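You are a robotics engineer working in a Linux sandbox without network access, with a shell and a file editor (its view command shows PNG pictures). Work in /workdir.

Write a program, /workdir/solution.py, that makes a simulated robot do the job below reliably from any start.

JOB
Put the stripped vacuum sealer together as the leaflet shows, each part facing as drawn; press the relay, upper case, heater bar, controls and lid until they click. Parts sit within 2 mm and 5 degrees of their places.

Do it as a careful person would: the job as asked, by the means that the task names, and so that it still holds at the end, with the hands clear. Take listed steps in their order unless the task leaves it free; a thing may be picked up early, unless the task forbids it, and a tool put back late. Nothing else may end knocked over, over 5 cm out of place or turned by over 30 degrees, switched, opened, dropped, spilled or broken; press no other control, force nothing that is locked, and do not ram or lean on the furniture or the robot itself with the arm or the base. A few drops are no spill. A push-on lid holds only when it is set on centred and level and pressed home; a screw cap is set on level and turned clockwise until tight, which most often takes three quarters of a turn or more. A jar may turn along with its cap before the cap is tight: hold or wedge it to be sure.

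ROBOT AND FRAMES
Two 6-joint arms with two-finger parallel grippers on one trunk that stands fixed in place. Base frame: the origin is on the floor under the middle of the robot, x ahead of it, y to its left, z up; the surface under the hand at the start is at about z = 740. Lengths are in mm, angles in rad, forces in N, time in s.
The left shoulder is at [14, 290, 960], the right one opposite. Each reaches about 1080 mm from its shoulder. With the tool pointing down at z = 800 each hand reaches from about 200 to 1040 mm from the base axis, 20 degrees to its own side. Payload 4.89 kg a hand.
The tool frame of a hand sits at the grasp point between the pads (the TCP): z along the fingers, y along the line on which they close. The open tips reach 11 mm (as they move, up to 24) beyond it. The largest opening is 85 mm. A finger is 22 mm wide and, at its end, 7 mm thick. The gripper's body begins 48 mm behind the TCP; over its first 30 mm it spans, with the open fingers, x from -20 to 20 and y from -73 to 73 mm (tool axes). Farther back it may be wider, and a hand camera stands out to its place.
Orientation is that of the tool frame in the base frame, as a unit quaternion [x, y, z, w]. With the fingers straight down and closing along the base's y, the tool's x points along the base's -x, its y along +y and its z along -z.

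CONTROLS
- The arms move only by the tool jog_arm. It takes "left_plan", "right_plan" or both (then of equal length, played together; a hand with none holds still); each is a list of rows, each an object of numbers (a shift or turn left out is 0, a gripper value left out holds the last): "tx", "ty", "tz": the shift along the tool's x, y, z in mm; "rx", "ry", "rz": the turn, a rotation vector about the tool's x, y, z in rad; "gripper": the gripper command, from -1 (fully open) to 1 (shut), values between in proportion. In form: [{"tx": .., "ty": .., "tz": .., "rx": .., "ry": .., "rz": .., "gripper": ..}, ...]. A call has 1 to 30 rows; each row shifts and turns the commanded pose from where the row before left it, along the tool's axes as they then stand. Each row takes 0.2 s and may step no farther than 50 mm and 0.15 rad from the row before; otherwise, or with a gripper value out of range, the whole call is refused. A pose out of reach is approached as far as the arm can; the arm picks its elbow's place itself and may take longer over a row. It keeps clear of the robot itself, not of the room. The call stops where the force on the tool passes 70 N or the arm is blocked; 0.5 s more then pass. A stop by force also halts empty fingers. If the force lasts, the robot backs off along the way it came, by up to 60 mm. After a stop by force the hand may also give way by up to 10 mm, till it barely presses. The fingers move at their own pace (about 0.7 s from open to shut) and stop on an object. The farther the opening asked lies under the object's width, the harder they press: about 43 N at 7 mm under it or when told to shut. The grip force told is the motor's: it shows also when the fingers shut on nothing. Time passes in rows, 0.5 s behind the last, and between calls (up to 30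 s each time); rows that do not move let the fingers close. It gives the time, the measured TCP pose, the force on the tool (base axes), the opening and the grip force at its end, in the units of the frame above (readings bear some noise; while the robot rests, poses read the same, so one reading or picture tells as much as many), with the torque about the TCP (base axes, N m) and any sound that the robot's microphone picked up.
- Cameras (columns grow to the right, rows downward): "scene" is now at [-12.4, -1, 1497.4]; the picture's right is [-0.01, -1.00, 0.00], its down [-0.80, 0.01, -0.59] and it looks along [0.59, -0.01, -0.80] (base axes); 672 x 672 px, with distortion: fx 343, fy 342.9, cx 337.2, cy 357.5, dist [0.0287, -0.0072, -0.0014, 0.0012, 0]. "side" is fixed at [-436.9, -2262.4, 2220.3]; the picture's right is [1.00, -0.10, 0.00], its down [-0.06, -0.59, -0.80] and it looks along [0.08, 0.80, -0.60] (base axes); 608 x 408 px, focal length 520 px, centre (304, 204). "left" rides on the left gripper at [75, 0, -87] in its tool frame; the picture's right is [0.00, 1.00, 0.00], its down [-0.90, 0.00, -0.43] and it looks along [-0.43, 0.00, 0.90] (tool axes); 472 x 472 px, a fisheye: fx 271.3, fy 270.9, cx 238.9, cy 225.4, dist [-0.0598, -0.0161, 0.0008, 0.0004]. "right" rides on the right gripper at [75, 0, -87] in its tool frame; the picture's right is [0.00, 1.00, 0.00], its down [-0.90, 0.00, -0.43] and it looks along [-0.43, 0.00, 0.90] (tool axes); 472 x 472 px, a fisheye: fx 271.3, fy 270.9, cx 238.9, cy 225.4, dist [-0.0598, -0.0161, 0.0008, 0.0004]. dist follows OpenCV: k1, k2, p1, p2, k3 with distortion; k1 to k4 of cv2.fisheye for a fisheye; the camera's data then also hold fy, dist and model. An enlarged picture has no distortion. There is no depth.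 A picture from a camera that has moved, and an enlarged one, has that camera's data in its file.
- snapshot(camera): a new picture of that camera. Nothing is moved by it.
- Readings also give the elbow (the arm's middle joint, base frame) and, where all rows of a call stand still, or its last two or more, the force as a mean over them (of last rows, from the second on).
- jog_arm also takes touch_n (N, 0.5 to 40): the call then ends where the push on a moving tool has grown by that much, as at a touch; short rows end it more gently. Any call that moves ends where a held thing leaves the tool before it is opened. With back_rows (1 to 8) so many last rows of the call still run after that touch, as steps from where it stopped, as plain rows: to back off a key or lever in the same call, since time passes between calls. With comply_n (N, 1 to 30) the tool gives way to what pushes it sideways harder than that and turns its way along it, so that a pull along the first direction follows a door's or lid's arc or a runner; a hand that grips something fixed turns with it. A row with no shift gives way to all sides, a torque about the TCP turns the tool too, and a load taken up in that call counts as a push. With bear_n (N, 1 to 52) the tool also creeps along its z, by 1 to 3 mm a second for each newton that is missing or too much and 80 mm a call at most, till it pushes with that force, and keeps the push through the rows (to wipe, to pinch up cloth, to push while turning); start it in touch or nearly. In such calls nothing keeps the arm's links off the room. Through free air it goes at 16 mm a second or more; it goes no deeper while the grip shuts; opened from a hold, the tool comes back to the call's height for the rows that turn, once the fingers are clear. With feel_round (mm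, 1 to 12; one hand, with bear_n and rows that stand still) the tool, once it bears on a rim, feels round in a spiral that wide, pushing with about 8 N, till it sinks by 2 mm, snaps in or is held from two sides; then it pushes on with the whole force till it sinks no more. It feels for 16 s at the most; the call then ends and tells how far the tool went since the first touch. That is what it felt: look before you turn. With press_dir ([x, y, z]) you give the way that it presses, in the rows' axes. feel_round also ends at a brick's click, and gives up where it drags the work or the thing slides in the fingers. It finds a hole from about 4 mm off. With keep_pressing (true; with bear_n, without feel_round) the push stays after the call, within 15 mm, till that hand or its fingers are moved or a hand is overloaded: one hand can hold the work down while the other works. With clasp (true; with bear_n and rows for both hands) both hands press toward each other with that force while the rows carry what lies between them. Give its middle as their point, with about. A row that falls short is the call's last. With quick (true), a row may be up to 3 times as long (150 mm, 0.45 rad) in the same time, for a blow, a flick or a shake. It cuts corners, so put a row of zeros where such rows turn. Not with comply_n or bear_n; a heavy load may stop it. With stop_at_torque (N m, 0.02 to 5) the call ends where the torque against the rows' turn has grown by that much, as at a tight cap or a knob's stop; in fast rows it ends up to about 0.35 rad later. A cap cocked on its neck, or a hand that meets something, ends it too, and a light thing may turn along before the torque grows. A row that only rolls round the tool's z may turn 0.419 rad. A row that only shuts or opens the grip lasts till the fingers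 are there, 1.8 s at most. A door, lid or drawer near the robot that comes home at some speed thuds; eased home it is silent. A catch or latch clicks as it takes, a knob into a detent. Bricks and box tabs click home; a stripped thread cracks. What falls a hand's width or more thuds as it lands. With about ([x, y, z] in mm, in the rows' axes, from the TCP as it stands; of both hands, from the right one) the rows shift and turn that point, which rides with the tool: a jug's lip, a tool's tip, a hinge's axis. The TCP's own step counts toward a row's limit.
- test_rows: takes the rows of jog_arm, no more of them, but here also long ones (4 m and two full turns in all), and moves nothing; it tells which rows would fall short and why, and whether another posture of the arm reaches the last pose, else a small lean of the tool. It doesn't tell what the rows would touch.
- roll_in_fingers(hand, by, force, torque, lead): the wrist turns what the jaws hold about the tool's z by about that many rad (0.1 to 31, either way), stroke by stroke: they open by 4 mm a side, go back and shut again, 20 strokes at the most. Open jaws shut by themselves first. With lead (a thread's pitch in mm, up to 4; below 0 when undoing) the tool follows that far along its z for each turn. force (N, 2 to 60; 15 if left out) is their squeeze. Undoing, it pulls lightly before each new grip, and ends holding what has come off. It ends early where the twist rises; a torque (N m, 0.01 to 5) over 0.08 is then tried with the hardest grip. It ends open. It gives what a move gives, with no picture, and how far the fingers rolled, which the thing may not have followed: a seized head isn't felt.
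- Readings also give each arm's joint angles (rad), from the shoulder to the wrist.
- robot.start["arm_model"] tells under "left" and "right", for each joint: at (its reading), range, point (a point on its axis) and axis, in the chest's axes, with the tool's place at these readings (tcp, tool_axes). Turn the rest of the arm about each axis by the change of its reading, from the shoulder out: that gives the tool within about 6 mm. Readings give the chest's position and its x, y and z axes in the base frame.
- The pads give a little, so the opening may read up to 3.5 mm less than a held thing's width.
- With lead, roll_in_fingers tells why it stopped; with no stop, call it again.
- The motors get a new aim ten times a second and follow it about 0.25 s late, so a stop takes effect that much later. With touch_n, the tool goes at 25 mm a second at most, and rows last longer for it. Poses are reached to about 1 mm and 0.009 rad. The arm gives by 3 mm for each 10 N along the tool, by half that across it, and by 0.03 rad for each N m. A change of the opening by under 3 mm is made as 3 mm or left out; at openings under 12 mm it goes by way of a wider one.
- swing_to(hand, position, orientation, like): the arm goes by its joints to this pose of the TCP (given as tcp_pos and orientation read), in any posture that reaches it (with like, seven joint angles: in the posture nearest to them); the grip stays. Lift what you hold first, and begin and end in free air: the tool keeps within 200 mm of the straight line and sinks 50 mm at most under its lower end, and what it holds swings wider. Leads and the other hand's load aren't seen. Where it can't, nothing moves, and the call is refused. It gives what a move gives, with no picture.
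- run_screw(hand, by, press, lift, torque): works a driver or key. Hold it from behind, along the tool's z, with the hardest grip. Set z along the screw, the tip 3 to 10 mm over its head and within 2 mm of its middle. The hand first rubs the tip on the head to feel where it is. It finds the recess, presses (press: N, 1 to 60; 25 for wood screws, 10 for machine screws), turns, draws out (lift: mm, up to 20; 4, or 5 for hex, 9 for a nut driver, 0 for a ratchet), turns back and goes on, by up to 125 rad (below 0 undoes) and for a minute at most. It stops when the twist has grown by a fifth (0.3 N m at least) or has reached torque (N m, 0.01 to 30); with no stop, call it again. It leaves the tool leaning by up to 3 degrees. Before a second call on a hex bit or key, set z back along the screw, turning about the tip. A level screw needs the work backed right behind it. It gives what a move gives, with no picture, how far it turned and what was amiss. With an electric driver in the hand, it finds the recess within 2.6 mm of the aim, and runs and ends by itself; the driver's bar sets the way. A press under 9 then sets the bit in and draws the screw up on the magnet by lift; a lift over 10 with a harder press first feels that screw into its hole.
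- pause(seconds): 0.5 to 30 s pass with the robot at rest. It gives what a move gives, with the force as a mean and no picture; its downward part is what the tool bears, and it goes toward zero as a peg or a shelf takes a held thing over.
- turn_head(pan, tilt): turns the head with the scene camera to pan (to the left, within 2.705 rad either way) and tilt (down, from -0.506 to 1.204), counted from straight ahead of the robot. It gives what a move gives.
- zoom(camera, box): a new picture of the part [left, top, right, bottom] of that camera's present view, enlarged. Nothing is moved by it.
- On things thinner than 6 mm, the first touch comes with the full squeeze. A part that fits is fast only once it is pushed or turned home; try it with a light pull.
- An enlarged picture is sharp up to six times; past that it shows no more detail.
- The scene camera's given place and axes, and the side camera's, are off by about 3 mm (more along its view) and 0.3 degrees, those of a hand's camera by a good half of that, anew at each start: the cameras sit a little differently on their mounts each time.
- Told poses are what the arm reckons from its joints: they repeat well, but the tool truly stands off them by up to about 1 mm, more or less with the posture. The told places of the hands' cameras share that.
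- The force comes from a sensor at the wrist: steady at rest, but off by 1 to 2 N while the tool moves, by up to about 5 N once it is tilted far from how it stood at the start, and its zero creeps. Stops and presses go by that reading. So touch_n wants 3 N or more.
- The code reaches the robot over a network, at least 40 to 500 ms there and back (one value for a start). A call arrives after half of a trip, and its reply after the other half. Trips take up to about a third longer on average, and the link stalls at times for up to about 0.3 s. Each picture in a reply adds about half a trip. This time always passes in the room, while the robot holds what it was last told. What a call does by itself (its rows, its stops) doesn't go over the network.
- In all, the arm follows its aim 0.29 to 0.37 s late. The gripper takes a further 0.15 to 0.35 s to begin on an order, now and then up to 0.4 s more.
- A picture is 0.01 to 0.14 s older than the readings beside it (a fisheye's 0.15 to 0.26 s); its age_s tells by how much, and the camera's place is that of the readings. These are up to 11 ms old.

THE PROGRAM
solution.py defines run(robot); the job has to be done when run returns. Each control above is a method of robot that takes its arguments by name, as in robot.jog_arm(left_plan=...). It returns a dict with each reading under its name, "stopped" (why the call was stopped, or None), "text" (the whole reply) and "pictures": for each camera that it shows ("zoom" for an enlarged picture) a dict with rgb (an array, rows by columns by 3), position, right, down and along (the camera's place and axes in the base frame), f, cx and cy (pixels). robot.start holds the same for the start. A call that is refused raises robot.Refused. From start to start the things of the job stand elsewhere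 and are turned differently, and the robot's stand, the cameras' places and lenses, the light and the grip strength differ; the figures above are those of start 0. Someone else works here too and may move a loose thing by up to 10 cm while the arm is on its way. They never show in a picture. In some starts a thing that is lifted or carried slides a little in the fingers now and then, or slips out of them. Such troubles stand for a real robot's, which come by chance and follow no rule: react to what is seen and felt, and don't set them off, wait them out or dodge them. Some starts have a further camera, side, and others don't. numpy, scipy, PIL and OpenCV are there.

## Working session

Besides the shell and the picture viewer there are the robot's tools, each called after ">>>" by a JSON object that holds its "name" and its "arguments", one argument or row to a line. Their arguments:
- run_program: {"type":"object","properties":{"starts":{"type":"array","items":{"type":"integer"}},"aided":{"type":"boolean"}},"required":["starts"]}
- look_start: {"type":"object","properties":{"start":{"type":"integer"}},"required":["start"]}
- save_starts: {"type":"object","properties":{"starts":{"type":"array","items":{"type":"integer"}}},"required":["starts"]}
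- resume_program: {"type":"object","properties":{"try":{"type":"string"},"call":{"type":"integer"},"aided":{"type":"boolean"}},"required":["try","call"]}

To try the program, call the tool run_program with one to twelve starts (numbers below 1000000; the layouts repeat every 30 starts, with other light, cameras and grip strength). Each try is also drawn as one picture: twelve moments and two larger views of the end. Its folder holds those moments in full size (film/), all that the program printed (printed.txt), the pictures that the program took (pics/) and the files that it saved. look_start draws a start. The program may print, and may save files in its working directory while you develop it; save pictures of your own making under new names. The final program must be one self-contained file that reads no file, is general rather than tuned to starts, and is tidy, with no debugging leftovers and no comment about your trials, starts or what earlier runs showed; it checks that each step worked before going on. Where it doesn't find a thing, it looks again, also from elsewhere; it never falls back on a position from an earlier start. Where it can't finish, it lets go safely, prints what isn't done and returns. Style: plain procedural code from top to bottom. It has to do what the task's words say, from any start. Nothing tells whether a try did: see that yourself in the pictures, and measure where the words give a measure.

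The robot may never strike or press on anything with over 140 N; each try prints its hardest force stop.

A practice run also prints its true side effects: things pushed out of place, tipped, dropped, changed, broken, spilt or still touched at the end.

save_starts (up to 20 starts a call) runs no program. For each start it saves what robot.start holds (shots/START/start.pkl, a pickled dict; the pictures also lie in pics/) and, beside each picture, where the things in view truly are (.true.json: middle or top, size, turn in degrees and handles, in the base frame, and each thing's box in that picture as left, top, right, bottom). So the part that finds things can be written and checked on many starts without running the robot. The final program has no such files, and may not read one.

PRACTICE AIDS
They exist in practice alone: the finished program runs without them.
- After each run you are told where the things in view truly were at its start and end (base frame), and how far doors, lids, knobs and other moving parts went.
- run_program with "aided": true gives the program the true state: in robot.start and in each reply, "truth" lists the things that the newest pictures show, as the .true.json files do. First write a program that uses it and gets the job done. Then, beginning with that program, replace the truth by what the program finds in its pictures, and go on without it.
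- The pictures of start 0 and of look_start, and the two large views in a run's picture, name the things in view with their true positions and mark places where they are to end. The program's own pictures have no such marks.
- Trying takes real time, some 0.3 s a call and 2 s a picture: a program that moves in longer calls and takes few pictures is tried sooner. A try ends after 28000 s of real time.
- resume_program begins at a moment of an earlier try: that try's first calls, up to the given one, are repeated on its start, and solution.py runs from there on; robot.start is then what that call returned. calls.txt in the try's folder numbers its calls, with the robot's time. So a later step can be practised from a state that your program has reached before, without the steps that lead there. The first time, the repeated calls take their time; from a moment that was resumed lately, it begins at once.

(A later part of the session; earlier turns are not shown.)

```bash
cd /workdir; wc -l src/*.py dev/*.py; cat src/a_geom.py
```

```text
  277 src/a_geom.py
   95 src/b_parts.py
  184 src/c_find.py
  217 src/d_hand.py
  152 src/e_table.py
   78 dev/ba.py
   24 dev/c1.py
   32 dev/c2.py
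   24 dev/c3.py
   22 dev/c4.py
   23 dev/e1.py
   22 dev/e2.py
   44 dev/e3.py
   85 dev/e4.py
   38 dev/e5.py
   22 dev/lib.py
   32 dev/m1.py
   18 dev/m2.py
   41 dev/m3.py
   21 dev/m4.py
   17 dev/m5.py
   28 dev/m6.py
   15 dev/mont.py
   30 dev/rect.py
   62 dev/xlib.py
 1603 total
import cv2
import numpy as np
from scipy.spatial.transform import Rotation

# ---------------------------------------------------------------- poses


def spin(vector):
    return Rotation.from_rotvec(np.asarray(vector, float)).as_matrix()


def spin_of(matrix):
    return Rotation.from_matrix(matrix[:3, :3]).as_rotvec()


def pose(place=(0, 0, 0), axes=None):
    result = np.eye(4)
    result[:3, 3] = place
    if axes is not None:
        result[:3, :3] = axes
    return result


def flat(x, y, z, yaw=0.0):
    return pose((x, y, z), spin((0, 0, yaw)))


def carry(frame, points):
    return np.asarray(points, float) @ frame[:3, :3].T + frame[:3, 3]


def unit(vectors):
    return vectors / np.maximum(np.linalg.norm(vectors, axis=-1, keepdims=True), 1e-9)


def wrap(angle):
    return (angle + np.pi) % (2 * np.pi) - np.pi


inverse = np.linalg.inv

# ---------------------------------------------------------------- shapes
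# A shape is a list of pieces. A piece has bounding planes (it hides what lies behind it), edges, or both.
# An edge is a row: its two ends, the normals of its two faces, and 1 where it shows as a crease.


def prism(rings, colour=None, drawn=True):
    """A convex solid through a stack of equally long, anticlockwise rings of points."""
    rings = np.asarray(rings, float)
    after = np.roll(rings, -1, 1)
    count = rings.shape[1]
    sides = unit(np.cross(after[:-1] - rings[:-1] + after[1:] - rings[1:], rings[1:] - rings[:-1]))
    axis = unit(np.cross(rings[0, 1] - rings[0, 0], rings[0, 2] - rings[0, 1]))
    caps = np.tile(axis, (1, count, 1))
    layers = np.concatenate([-caps, sides, caps])
    around = np.concatenate([rings, after, layers[:-1], layers[1:]], -1).reshape(-1, 12)
    upward = np.concatenate([rings[:-1], rings[1:], np.roll(sides, 1, 1), sides], -1).reshape(-1, 12)
    edges = np.vstack([around, upward])
    edges = np.column_stack([edges, (edges[:, 6:9] * edges[:, 9:12]).sum(1) < 0.8])
    normals = np.vstack([sides.reshape(-1, 3), -axis, axis])
    anchors = np.vstack([rings[:-1].reshape(-1, 3), rings[0, 0], rings[-1, 0]])
    return dict(planes=np.column_stack([normals, (normals * anchors).sum(1)]), corners=rings.reshape(-1, 3),
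                edges=edges if drawn else edges[:0], colour=colour)


def oblong(x, y, length, width, z, cut=0.0):
    a, b = length / 2, width / 2
    if not cut:
        return [(x + a, y - b, z), (x + a, y + b, z), (x - a, y + b, z), (x - a, y - b, z)]
    return [(x + u, y + v, z) for u, v in ((a, cut - b), (a, b - cut), (a - cut, b), (cut - a, b),
                                           (-a, b - cut), (-a, cut - b), (cut - a, -b), (a - cut, -b))]


def block(x, y, length, width, low, high, colour=None, foot=0.0, head=0.0, cut=0.0, drawn=True):
    """An upright box, with chamfers round its foot and head and on its upright edges."""
    steps = ([(low, foot)] if foot else []) + [(low + foot, 0), (high - head, 0)] + ([(high, head)] if head else [])
    return prism([oblong(x, y, length - 2 * i, width - 2 * i, z, cut) for z, i in steps], colour, drawn)


def drum(x, y, steps, colour=None, lying=False):
    """A round solid through (height, radius) steps; a lying one has its axis along x, at (y, z) = (x, y)."""
    turns = np.arange(32) * np.pi / 16
    rings = np.array([np.column_stack([x + r * np.cos(turns), y + r * np.sin(turns), z + 0 * turns])
                      for z, r in steps])
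    return prism(rings[..., [2, 0, 1]] if lying else rings, colour)


def lines(points, closed=True, normal=(0, 0, 1)):
    points = np.asarray(points, float)
    ends = np.column_stack([points, np.roll(points, -1, 0)])[:None if closed else -1]
    return dict(edges=np.column_stack([ends, np.tile([*normal, *normal, 1], (len(ends), 1))]))


def circle(x, y, z, radius):
    turns = np.arange(16) * np.pi / 8
    return lines(np.column_stack([x + radius * np.cos(turns), y + radius * np.sin(turns), z + 0 * turns]))


def slab(x, y, length, width, low, high, holes, colour=None):
    """The hiding pieces of a plate with holes (x, y, length, width) right through it."""
    cuts = sorted({y - width / 2, y + width / 2} | {h[1] + s * h[3] / 2 for h in holes for s in (-1, 1)})
    pieces = []
    for near, far in zip(cuts, cuts[1:]):
        crossed = sorted(h for h in holes if abs((near + far) / 2 - h[1]) < h[3] / 2)
        ends = [x - length / 2] + [h[0] + s * h[2] / 2 for h in crossed for s in (-1, 1)] + [x + length / 2]
        pieces += [block((a + b) / 2, (near + far) / 2, b - a, far - near, low, high, colour, drawn=False)
                   for a, b in zip(ends[::2], ends[1::2])]
    return pieces


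def recess(x, y, length, width, low, high):
    return [lines(oblong(x, y, length, width, z)) for z in (low, high)]


def hollow(x, y, length, width, inner_length, inner_width, low, high, colour=None, floor=None):
    """Four walls round a hole."""
    return ([dict(edges=block(x, y, length, width, low, high)['edges'])]
            + recess(x, y, inner_length, inner_width, low if floor is None else floor, high)
            + slab(x, y, length, width, low, high, [(x, y, inner_length, inner_width)], colour))


def shape(pieces, spacing):
    """Join the pieces and set points along their edges."""
    solids = [p for p in pieces if 'planes' in p]
    edges = np.vstack([p['edges'] for p in pieces])
    lengths = np.linalg.norm(edges[:, 3:6] - edges[:, :3], axis=1)
    counts = np.maximum(np.round(lengths / spacing), 1).astype(int)
    index = np.repeat(np.arange(len(edges)), counts)
    share = np.concatenate([(np.arange(n) + 0.5) / n for n in counts])
    rows = edges[index]
    corners = np.vstack([p['corners'] for p in solids])
    return dict(edges=edges, index=index, share=share, solids=solids, corners=corners,
                points=rows[:, :3] + share[:, None] * (rows[:, 3:6] - rows[:, :3]),
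                ways=unit(rows[:, 3:6] - rows[:, :3]), faces=rows[:, 6:12].reshape(-1, 2, 3),
                crease=rows[:, 12] > 0, weight=np.minimum((lengths / counts / spacing)[index], 1),
                planes=np.vstack([p['planes'] for p in solids]),
                starts=np.cumsum([0] + [len(p['planes']) for p in solids[:-1]]),
                middle=(corners.min(0) + corners.max(0)) / 2, size=np.ptp(corners, axis=0))


def strike(model, origins, rays, swell=0.0):
    """How far each ray runs before it enters each solid of the model; infinite where it misses."""
    normals, offsets = model['planes'][:, :3], model['planes'][:, 3]
    rate = rays @ normals.T
    reach = (offsets + swell - origins @ normals.T) / np.where(np.abs(rate) < 1e-9, 1e-9, rate)
    enter = np.maximum(np.maximum.reduceat(np.where(rate <= -1e-9, reach, 0), model['starts'], 1), 0)
    leave = np.minimum.reduceat(np.where(rate > -1e-9, reach, 1e9), model['starts'], 1)
    return np.where(leave > enter + 0.02, enter, np.inf)


def hidden(model, frame, points, eye):
    back = inverse(frame)
    points = carry(back, points)
    return np.isfinite(strike(model, points, unit(carry(back, eye) - points), -0.05)).any(1)


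def in_sight(model, frame, eye, others=()):
    """The indices of the model's edge points that an eye sees, past the other (model, frame) pairs."""
    local = carry(inverse(frame), eye)
    facing = np.einsum('ijk,ik->ij', model['faces'], local - model['points']) > 0
    seen = np.flatnonzero((facing[:, 0] != facing[:, 1]) | (model['crease'] & facing.any(1)))
    for other, place in [(model, frame), *others]:
        seen = seen[~hidden(other, place, carry(frame, model['points'][seen]), eye)]
    return seen


# ---------------------------------------------------------------- fitting shapes to pictures
# A view holds a picture without distortion: image, f, centre and the camera's frame.


def project(view, points):
    local = carry(inverse(view['frame']), points)
    return view['f'] * local[..., :2] / np.maximum(local[..., 2:], 1) + view['centre']


def sample(image, pixels):
    grid = pixels.astype(np.float32).reshape(len(pixels), -1, 2)
    found = cv2.remap(image, grid, None, cv2.INTER_LINEAR, borderMode=cv2.BORDER_REPLICATE)
    return found.reshape(pixels.shape[:-1] + image.shape[2:])


def look_up(image, pixels):
    x, y = np.moveaxis(np.clip(np.round(pixels), 0, np.array(image.shape[1::-1]) - 1).astype(int), -1, 0)
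    return image[y, x]


def within(view, pixels):
    return ((pixels > 4) & (pixels < np.array(view['image'].shape[1::-1]) - 5)).all(-1)


def edges_in(view, model, frame, others=()):
    """The visible edge points that lie within the picture: indices, places, pixels and pixel normals."""
    seen = in_sight(model, frame, view['frame'][:3, 3], others)
    points = carry(frame, model['points'][seen])
    pixels = project(view, points)
    along = project(view, points + model['ways'][seen] @ frame[:3, :3].T) - pixels
    keep = within(view, pixels)
    return seen[keep], points[keep], pixels[keep], unit(along[keep])[:, ::-1] * (1, -1)


def contrast(view, pixels, normals, reach):
    """How clear an edge there is, from 0 to 1, at each whole pixel across the given edge points."""
    across = np.arange(-reach - 2, reach + 3)[None, :, None, None] * normals[:, None, None]
    along = np.array([-3, -1.5, 0, 1.5, 3])[None, None, :, None] * (normals[:, ::-1] * (1, -1))[:, None, None]
    profile = sample(view['image'], pixels[:, None, None] + across + along).mean(2)
    slope = np.linalg.norm(profile[:, 2:] - profile[:, :-2], axis=-1)
    before, here, after = slope[:, :-2], slope[:, 1:-1], slope[:, 2:]
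    peak = (here >= before) & (here > after)
    offset = np.arange(-reach, reach + 1) + 0.5 * (after - before) / np.maximum(2 * here - before - after, 1e-6)
    return np.where(peak, here ** 2 / (here ** 2 + view['grain'] ** 2), 0), np.where(peak, offset, 0)


def match(view, pixels, normals, spread):
    """For each edge point, the offset of the likeliest edge in the picture and the trust in it."""
    clear, offset = contrast(view, pixels, normals, int(2.5 * spread) + 1)
    merit = clear * np.exp(-0.5 * (offset / spread) ** 2)
    best = (np.arange(len(pixels)), merit.argmax(1))
    return offset[best], merit[best]


def pull(view, points, normals):
    """How far each edge point moves across its edge, in pixels, for a shift in space."""
    local = carry(inverse(view['frame']), points)
    slope = np.column_stack([normals, -(normals * local[:, :2]).sum(1) / local[:, 2]])
    return (slope * view['f'] / local[:, 2:]) @ view['frame'][:3, :3].T


def nudge(frame, pivot, step):
    turn = spin(step[3:])
    return pose(pivot + step[:3] - turn @ pivot, turn) @ frame


def camera_frame(picture):
    return pose(picture['position'], spin(spin_of(np.column_stack([picture[k] for k in ('right', 'down', 'along')]))))


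def make_view(picture, frame):
    image = cv2.GaussianBlur((picture['rgb'].astype(np.float32) + 8) ** 0.7, (0, 0), 0.8)
    slope = np.linalg.norm(cv2.blur(image[:, 2:] - image[:, :-2], (1, 7)), axis=-1)
    return dict(frame=frame, f=picture['f'], centre=np.array([picture['cx'], picture['cy']]) - 0.5,
                rgb=picture['rgb'], image=image, grain=3.5 * float(np.percentile(slope, 40)) + 0.1)


def pixel_size(view, point):
    return carry(inverse(view['frame']), point)[2] / view['f']


def fit(views, model, frame, doubt, spreads, others=(), axes=np.eye(3)):
    """Draw a pose onto the pictures' edges. Doubt is how far it may shift along and turn about the axes.
    Gives the pose and the share of its edges that the pictures bear out."""
    first, merit = frame, 0.0
    basis = np.kron(np.eye(2), axes)
    stiffness = basis @ np.diag(np.asarray(doubt, float) ** -2) @ basis.T
    for spread in spreads:
        pivot = carry(frame, model['middle'])
        normal = stiffness.copy()
        drive = stiffness @ np.r_[carry(first, model['middle']) - pivot, spin_of(first @ inverse(frame))]
        merits, weights = [], []
        for view in views:
            seen, points, pixels, normals = edges_in(view, model, frame, others)
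            if len(seen) < 4:
                continue
            size = pixel_size(view, points.mean(0))
            blur = max(spread / size, 1.1)
            offsets, trust = match(view, pixels, normals, blur)
            rows = pull(view, points, normals)
            rows = np.column_stack([rows, np.cross(points - pivot, rows)])
            weight = trust * model['weight'][seen] / blur ** 2
            normal += rows.T @ (rows * weight[:, None])
            drive += rows.T @ (weight * offsets)
            merits.append(trust)
            weights.append(model['weight'][seen])
        if not merits:
            return frame, 0.0
        merit = float(np.average(np.concatenate(merits), weights=np.concatenate(weights)))
        frame = nudge(frame, pivot, np.linalg.solve(normal, drive))
    return frame, merit
```

```bash
cd /workdir; cat src/b_parts.py; cat src/c_find.py
```

```text
# ---------------------------------------------------------------- the sealer's parts
# Each part has its origin in the middle of its foot. In a case, x runs to the right and y to the rear.

FLOOR, DECK, RIDGE = 6.0, 22.0, 42.0
POCKETS = [(-94, 40, 46, 36), (0, 40, 84, 28), (90, 40, 22, 18), (100, -25, 18, 18), (48, -25, 20, 15)]
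RIDGE_HOLES = [(-30, 42, 44.8, 20.8)] + [(x, 42, 20.8, 14.8) for x in (32, 67, 102)]
DECK_HOLES = [(0, -55, 200.8, 10.8)] + [(s * x, y, a, b) for s in (-1, 1) for x, y, a, b in
                                        ((85, 7, 15, 7), (111, -30, 5.8, 12.8), (129, -30, 12.8, 24.8))]


def lower_case():
    pieces = hollow(0, 0, 280, 132, 274.4, 126.4, 0, 20, 'dark', FLOOR) + [
        block(0, 0, 280, 132, 0, FLOOR, 'dark', drawn=False)]
    for x, y, length, width in POCKETS:
        pieces += [dict(edges=block(x, y, length + 6.8, width + 6.8, FLOOR, 12)['edges']),
                   lines(oblong(x, y, length + 3, width + 3, 12)),
                   *recess(x, y, length + 0.8, width + 0.8, FLOOR, 11),
                   *slab(x, y, length + 6.8, width + 6.8, FLOOR, 11.5, [(x, y, length + 2, width + 2)],
                         'white' if x == 48 else 'dark')]
    for s in (-1, 1):
        pieces += [drum(-52 + 42 * s, -25 + 11 * s, [(FLOOR, 4.8), (11, 4.8)], 'dark'),
                   drum(-52 + 42 * s, -25 + 11 * s, [(11, 2), (17, 2), (19, 0.6)], 'dark'),
                   drum(-52 + 42 * s, -25 - 11 * s, [(FLOOR, 3.8), (11, 3.8)], 'dark')]
        pieces += [prism([oblong(133 * s, y, a, a, z) for a, z in ((8, FLOOR), (8, 23), (3, 28))], 'dark')
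                   for y in (-59, 59)]
    return pieces


def upper_case():
    outline = [(-66, 0), (-66, DECK), (15, DECK), (15, RIDGE), (66, RIDGE), (66, 0)]
    gasket, tray = (0, -21, 200.8, 36.8), (0, -21, 180.8, 16.8)
    pieces = [block(0, 0, 280, 132, 0, DECK - 10, 'white', drawn=False), lines(oblong(0, 0, 280, 132, 0)),
              drum(-97, 42, [(RIDGE, 3), (51, 3), (52, 2)], 'white')]
    pieces += [lines([(140 * s, y, z) for y, z in outline], False, (0.7 * s, 0, 0.7)) for s in (-1, 1)]
    pieces += [lines([(-140, y, z), (140, y, z)], False) for y, z in outline[1:-1]]
    pieces += [edge for hole in RIDGE_HOLES for edge in recess(*hole, RIDGE - 6, RIDGE)]
    pieces += [edge for hole in DECK_HOLES for edge in recess(*hole, DECK - 8, DECK)]
    return (pieces + recess(*gasket, DECK - 4, DECK) + recess(*tray, DECK - 10, DECK - 4)
            + slab(0, 0, 280, 132, DECK - 10, DECK - 4, DECK_HOLES + [tray], 'white')
            + slab(0, 0, 280, 132, DECK - 4, DECK, DECK_HOLES + [gasket], 'white')
            + slab(0, 40.5, 280, 51, DECK, RIDGE, RIDGE_HOLES, 'white')
            + [block(0, 40.5, 280, 51, DECK, RIDGE - 6, 'white', drawn=False)])


def nipple(x, low):
    return drum(x, 0, [(low, 2.5), (34, 2.5), (35, 1.5)])


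def both(make):
    return make(-1) + make(1)


def lid():
    return [block(0, 0, 232, 56, 15, 23, 'dark', 0.6, 0.6, 0.6)] + both(lambda s: [
        block(85 * s, 34, 14, 12, 12, 20.5, 'dark', head=0.6, cut=0.6),
        block(85 * s, 35.5, 14, 6, 0, 12, 'dark', 1), block(111 * s, -1.5, 5, 12, 0, 15, 'dark', 1)])


SHAPES = {
    'lower case': lower_case(),
    'upper case': upper_case(),
    'valve': [block(0, 0, 22, 18, 0, 26.5, 'red', 1.2), block(0, 0, 22.2, 18.2, 11.5, 17, 'orange'), nipple(0, 26.5)],
    'pump': [block(0, 0, 84, 28, 0, 5, 'black', 1.2), block(27, 0, 30, 27.6, 5, 27, 'black', head=0.6),
             drum(0, 17.3, [(-38.6, 12.4), (12, 12.4)], 'metal', True), nipple(30, 27)],
    'transformer': [block(0, 0, 46, 36, 0, 8.5, 'black', 1.2), block(0, 0, 46, 17.6, 8.5, 38, 'dark'),
                    block(0, 0, 29.4, 35.6, 9, 33, 'yellow', 1.3, 1.3, 1.3)],
    'pipe': [drum(0, 12, [(-30, 5), (30, 5)], 'teal', True)] + both(
        lambda s: [drum(30 * s, 0, [(0, 6.5), (17, 6.5)], 'teal')]),
    'filter': [drum(0, 0, [(0, 7.8), (1.2, 9), (20, 9)], 'cream')],
    'relay': [block(0, 0, 20, 15, 0, 20, 'purple', 1.2)],
    'board': [block(0, 0, 100, 36, 0, 1.6, 'green'), block(0, 0, 24, 24, 1.6, 16, 'green')] + both(lambda s: [
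        circle(42 * s, 11 * s, 1.6, 2.5), drum(30 * s, -8 * s, [(1.6, 4), (12.6, 4)], 'black'),
        block(24 * s, 8 * s, 10, 6, 1.6, 2.4, 'black')]),
    'tray': hollow(0, 0, 180, 16, 174.6, 10.6, 0, 14, 'sky', 2) + [block(0, 0, 178, 14, 0, 2, 'sky', drawn=False)],
    'heater': [block(0, 0, 200, 10, 0, 12, 'brown', 0.8), block(0, 0, 194, 2.8, 12, 12.1)],
    'gasket': hollow(0, 0, 200, 36, 186, 22, 0, 12, 'black'),
    'knob': [drum(0, 0, [(0, 10.8), (1.2, 12), (14, 12)], 'metal')],
    'catch': [block(0, 0, 12, 24, 0, 18, 'grey', 1.2)],
    'display': [block(0, 0, 44, 20, 0, 14, 'black', 1.2), block(0, 0, 36, 14, 14, 14.1, 'wine')],
    'green key': [block(0, 0, 20, 14, 0, 14, 'green', 1.2)],
    'orange key': [block(0, 0, 20, 14, 0, 14, 'orange', 1.2)],
    'blue key': [block(0, 0, 20, 14, 0, 14, 'blue', 1.2)],
    'lid': lid(),
}
SYMMETRY = {'lower case': 1, 'upper case': 1, 'pump': 1, 'lid': 1, 'filter': 32, 'knob': 32}


def make_model(kind):
    length = np.ptp(np.vstack([p['corners'] for p in SHAPES[kind] if 'corners' in p])[:, 0])
    return dict(shape(SHAPES[kind], np.clip(length / 40, 1.2, 4)), symmetry=SYMMETRY.get(kind, 2))


MODELS = {kind: make_model(kind) for kind in SHAPES}


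# ---------------------------------------------------------------- searching pictures for parts
# A colour is log(red / green) and log(green / blue), their tolerance, and its range of log brightness beside the wood.

COLOURS = {
    'wood': (0.165, 0.295, 0.05, -1.0, 0.6), 'white': (0.01, 0.02, 0.05, -0.2, 1.2),
    'grey': (-0.02, -0.04, 0.05, -0.7, 0.4), 'metal': (0.01, 0.02, 0.05, -0.7, 0.6),
    'dark': (-0.03, -0.06, 0.06, -1.3, -0.3), 'black': (0.01, -0.01, 0.08, -3.0, -0.7),
    'cream': (0.07, 0.16, 0.045, -0.4, 0.8), 'brown': (0.39, 0.53, 0.1, -1.2, 0.0),
    'red': (0.95, 0.12, 0.25, -1.5, 0.2), 'wine': (0.4, 0.02, 0.18, -2.0, -0.5),
    'orange': (0.6, 0.88, 0.2, -1.2, 0.4), 'yellow': (0.2, 1.3, 0.28, -1.3, 0.4),
    'green': (-0.75, 0.52, 0.25, -1.5, 0.3), 'teal': (-0.65, 0.02, 0.17, -0.9, 0.5),
    'sky': (-0.27, -0.17, 0.09, -0.7, 0.6), 'blue': (-0.6, -0.65, 0.22, -1.2, 0.3),
    'purple': (0.3, -0.6, 0.18, -1.2, 0.4),
}
WAYS = 8
CHANNELS = {name: WAYS + n for n, name in enumerate(COLOURS)}
SCATTER = (np.arange(1, 321)[:, None] * np.array([0.8191725, 0.6710436, 0.5497005])) % 1 - 0.5


def tones(rgb):
    red, green, blue = np.log(np.moveaxis(rgb, -1, 0).astype(np.float32) + 4)
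    return np.stack([red - green, green - blue, (red + green + blue) / 3], -1)


def colour_cast(rgb):
    """The camera's tint, from a picture that shows mostly the table."""
    chroma = tones(cv2.blur(rgb, (3, 3)))[::3, ::3, :2].reshape(-1, 2)
    found = np.array(COLOURS['wood'][:2])
    for reach in (0.18, 0.12, 0.08):
        near = chroma[np.linalg.norm(chroma - found, axis=1) < reach]
        found = np.median(near, 0) if len(near) else found
    return found - COLOURS['wood'][:2]


def chart(view, cast, shrink):
    """A smaller copy of a view with maps of its edges, by direction, and of each colour."""
    shrink = max(shrink, 1)
    image, rgb = (cv2.resize(view[k].astype(np.float32), None, fx=1 / shrink, fy=1 / shrink,
                             interpolation=cv2.INTER_AREA) for k in ('image', 'rgb'))
    across, down = (cv2.Sobel(image, cv2.CV_32F, a, 1 - a) / 4 for a in (1, 0))
    whole = (across ** 2 + down ** 2).sum(-1) + 1e-6
    clear = whole / (whole + (2.5 * np.percentile(whole, 40) ** 0.5 + view['grain']) ** 2)
    maps = []
    for angle in np.arange(WAYS) * np.pi / WAYS:
        share = ((float(np.cos(angle)) * across + float(np.sin(angle)) * down) ** 2).sum(-1) / whole
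        maps.append(cv2.dilate(clear * share ** 3, np.ones((3, 3), np.uint8)))
    tone = tones(cv2.GaussianBlur(rgb, (0, 0), 0.6))
    light = None
    for first, second, tolerance, darkest, brightest in COLOURS.values():
        off = ((tone[..., 0] - first - cast[0]) ** 2 + (tone[..., 1] - second - cast[1]) ** 2) / tolerance ** 2
        if light is None:
            wood = (off < 2).astype(np.float32) + 1e-4
            light = tone[..., 2] - cv2.blur(wood * tone[..., 2], (151, 151)) / cv2.blur(wood, (151, 151))
        off += (light - np.clip(light, darkest, brightest)) ** 2 / 0.2 ** 2
        maps.append(1 / (1 + (off / 4) ** 2))
    return dict(frame=view['frame'], f=view['f'] / shrink, centre=(view['centre'] + 0.5) / shrink - 0.5,
                image=image, maps=np.pad(np.array(maps, np.float32), ((0, 0), (1, 1), (1, 1))))


def stencil(model, frame, eye, others=()):
    """What an eye should see of a model: its edge points, coloured points on it, and points just beside it."""
    seen = in_sight(model, frame, eye, others)
    seen = seen[np.linspace(0, len(seen) - 1, min(len(seen), 90)).astype(int)]
    local = carry(inverse(frame), eye)
    aims = model['middle'] + SCATTER * (model['size'] + 14 + 0.1 * model['size'][:2].min())
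    rays = unit(aims - local)
    reach = strike(model, local[None], rays)
    channels = np.array([CHANNELS.get(solid['colour'], 0) for solid in model['solids']])[reach.argmin(1)]
    on, beside = np.isfinite(reach.min(1)) & (channels > 0), np.isinf(strike(model, local[None], rays, 2.5).min(1))
    for other, place in others:
        free = ~hidden(other, place, carry(frame, aims), eye)
        on, beside = on & free, beside & free
    on, beside = np.flatnonzero(on)[:70], np.flatnonzero(beside)[:30]
    return dict(seen=seen, on=local + rays[on] * reach[on].min(1, keepdims=True), channels=channels[on],
                beside=aims[beside])


def likeness(sheet, model, frame, marks, shifts):
    """How like the model a chart looks at each shift of its pose: in edges, and in colours on it and round it."""
    seen, channels = marks['seen'], marks['channels']
    if not len(seen) or not len(channels):
        return np.zeros((2, len(shifts)))
    edge = carry(frame, model['points'][seen])
    along = project(sheet, edge + shifts.mean(0) + model['ways'][seen] @ frame[:3, :3].T) - project(
        sheet, edge + shifts.mean(0))
    ways = np.round(np.arctan2(along[:, 0], -along[:, 1]) * WAYS / np.pi).astype(int) % WAYS
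    points = np.vstack([edge, carry(frame, marks['on']), carry(frame, marks['beside'])])
    local = (carry(inverse(sheet['frame']), points).T[:, :, None].astype(np.float32)
             + (shifts @ sheet['frame'][:3, :3]).T[:, None].astype(np.float32))
    _, rows, columns = sheet['maps'].shape
    x, y = (np.clip(local[k] / local[2] * np.float32(sheet['f']) + np.float32(sheet['centre'][k] + 1.5), 0,
                    size - 1).astype(np.int32) for k, size in enumerate((columns, rows)))
    cells = np.split(y * columns + x, np.cumsum([len(seen), len(channels)]))
    maps = sheet['maps'].reshape(len(sheet['maps']), -1)
    counts = np.bincount(channels)
    edges = np.average(maps[ways[:, None], cells[0]], 0, model['weight'][seen])
    colours = np.average(maps[channels[:, None], cells[1]], 0, counts[channels] ** -0.3)
    apart = (maps[CHANNELS['wood']][cells[2]] + 1 - maps[counts.argmax()][cells[2]]).sum(0)
    return np.array([edges, colours * (0.2 + 0.4 * (apart + 1) / (len(cells[2]) + 0.5))])


def search(sheet, model, rest, places, step, others=()):
    """The likeliest poses of a model that rests as given, turned any way, with its middle over one of the places."""
    if not len(places):
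        return []
    eye, found = sheet['frame'][:3, 3], []
    span = 2 * np.pi / (model['symmetry'] if rest[2, 2] > 0.9 else 1)
    count = int(np.ceil(span * np.linalg.norm(model['size'][:2]) / 2 / min(1.3 * step, 8)))
    cells = (places[:, :2] - places[:, :2].min(0)) // 220 @ (1, 100)
    for cell in np.unique(cells):
        spots = places[cells == cell]
        middle = spots.mean(0)
        for n in range(count):
            frame = flat(*middle, span * n / count) @ rest
            if n % max(int(count * 0.4 / span), 1) == 0:
                marks = stencil(model, frame, eye, others)
            scores = likeness(sheet, model, frame, marks, spots - middle).prod(0)
            found += [(scores[k], pose(spots[k] - middle) @ frame) for k in np.argsort(-scores)[:2]]
    found.sort(key=lambda entry: -entry[0])
    kept = []
    for score, frame in found[:300]:
        if score > 0.5 * found[0][0] and not any(alike(model, frame, other, 2.5 * step) for _, other in kept):
            kept.append((score, frame))
    return kept


def twins(model):
    """The turns that leave a model looking as it did."""
    return [flat(0, 0, 0, 2 * np.pi * n / model['symmetry']) for n in range(model['symmetry'])]


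def alike(model, frame, other, within_mm):
    corners = model['middle'] + model['size'] * np.array([(1, 1, 1), (-1, -1, 1), (1, -1, -1)]) / 2
    return any(np.linalg.norm(carry(frame @ twin, corners) - carry(other, corners), axis=1).max() < within_mm
               for twin in twins(model))


def resting(model, turn=(0, 0, 0)):
    """The pose of a turned model that lies on the level z = 0 with its middle over the origin."""
    frame = pose(axes=spin(turn))
    return pose([*-carry(frame, model['middle'])[:2], -carry(frame, model['corners'])[:, 2].min()]) @ frame


def sightings(view, sheet, model, rests, places, step, others=(), most=6):
    """Search, fit the best finds and rate them: (rating, pose), the best first."""
    rough = sorted((find for rest in rests for find in search(sheet, model, rest, places, step, others)),
                   key=lambda entry: -entry[0])
    found = []
    for _, frame in rough[:most]:
        frame, merit = fit([view], model, frame, (5, 5, 0.5, 1e-4, 1e-4, 0.2), step * np.array(
            [0.6, 0.5, 0.35, 0.25, 0.15, 0.08, 0.05]), others)
        marks = stencil(model, frame, view['frame'][:3, 3], others)
        found.append((merit * likeness(sheet, model, frame, marks, np.zeros((1, 3)))[1, 0], frame))
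    return sorted(found, key=lambda entry: -entry[0])


def grid(low, high, step, z):
    x, y = np.meshgrid(np.arange(low[0], high[0] + step / 2, step), np.arange(low[1], high[1] + step / 2, step))
    return np.column_stack([x.ravel(), y.ravel(), np.full(x.size, z)])


def likely_places(sheet, model, places):
    """Those places that have enough of the model's colours about them."""
    width = np.sort(model['size'])[1]
    side = int(1.5 * width / pixel_size(sheet, places.mean(0))) | 1
    colours = sheet['maps'][[CHANNELS[c] for c in {solid['colour'] for solid in model['solids']} if c]].max(0)
    share = look_up(cv2.blur(colours, (side, side)), project(sheet, places + model['middle'] * (0, 0, 1)) + 1)
    return places[share > (0.4 if width > 100 else 0.15)]


def mosaic(tiles):
    """One picture out of enlarged pictures that a camera took from one place."""
    f = tiles[0]['f']
    corners = np.array([(np.array([[0.5], [len(t['rgb']) - 1]]) - (t['cx'], t['cy'])) * f / t['f'] for t in tiles])
    low, high = corners[:, 0].min(0), corners[:, 1].max(0)
    size = tuple(int(n) for n in high - low)
    canvas = np.zeros(size[::-1] + (3,), np.uint8)
    for tile in tiles:
        scale = f / tile['f']
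        warp = np.column_stack([np.eye(2) * scale, (0.5 - np.array([tile['cx'], tile['cy']])) * scale - low])
        cv2.warpAffine(tile['rgb'], warp, size, canvas, borderMode=cv2.BORDER_TRANSPARENT)
    return dict(tiles[0], rgb=canvas, cx=0.5 - low[0], cy=0.5 - low[1])
```

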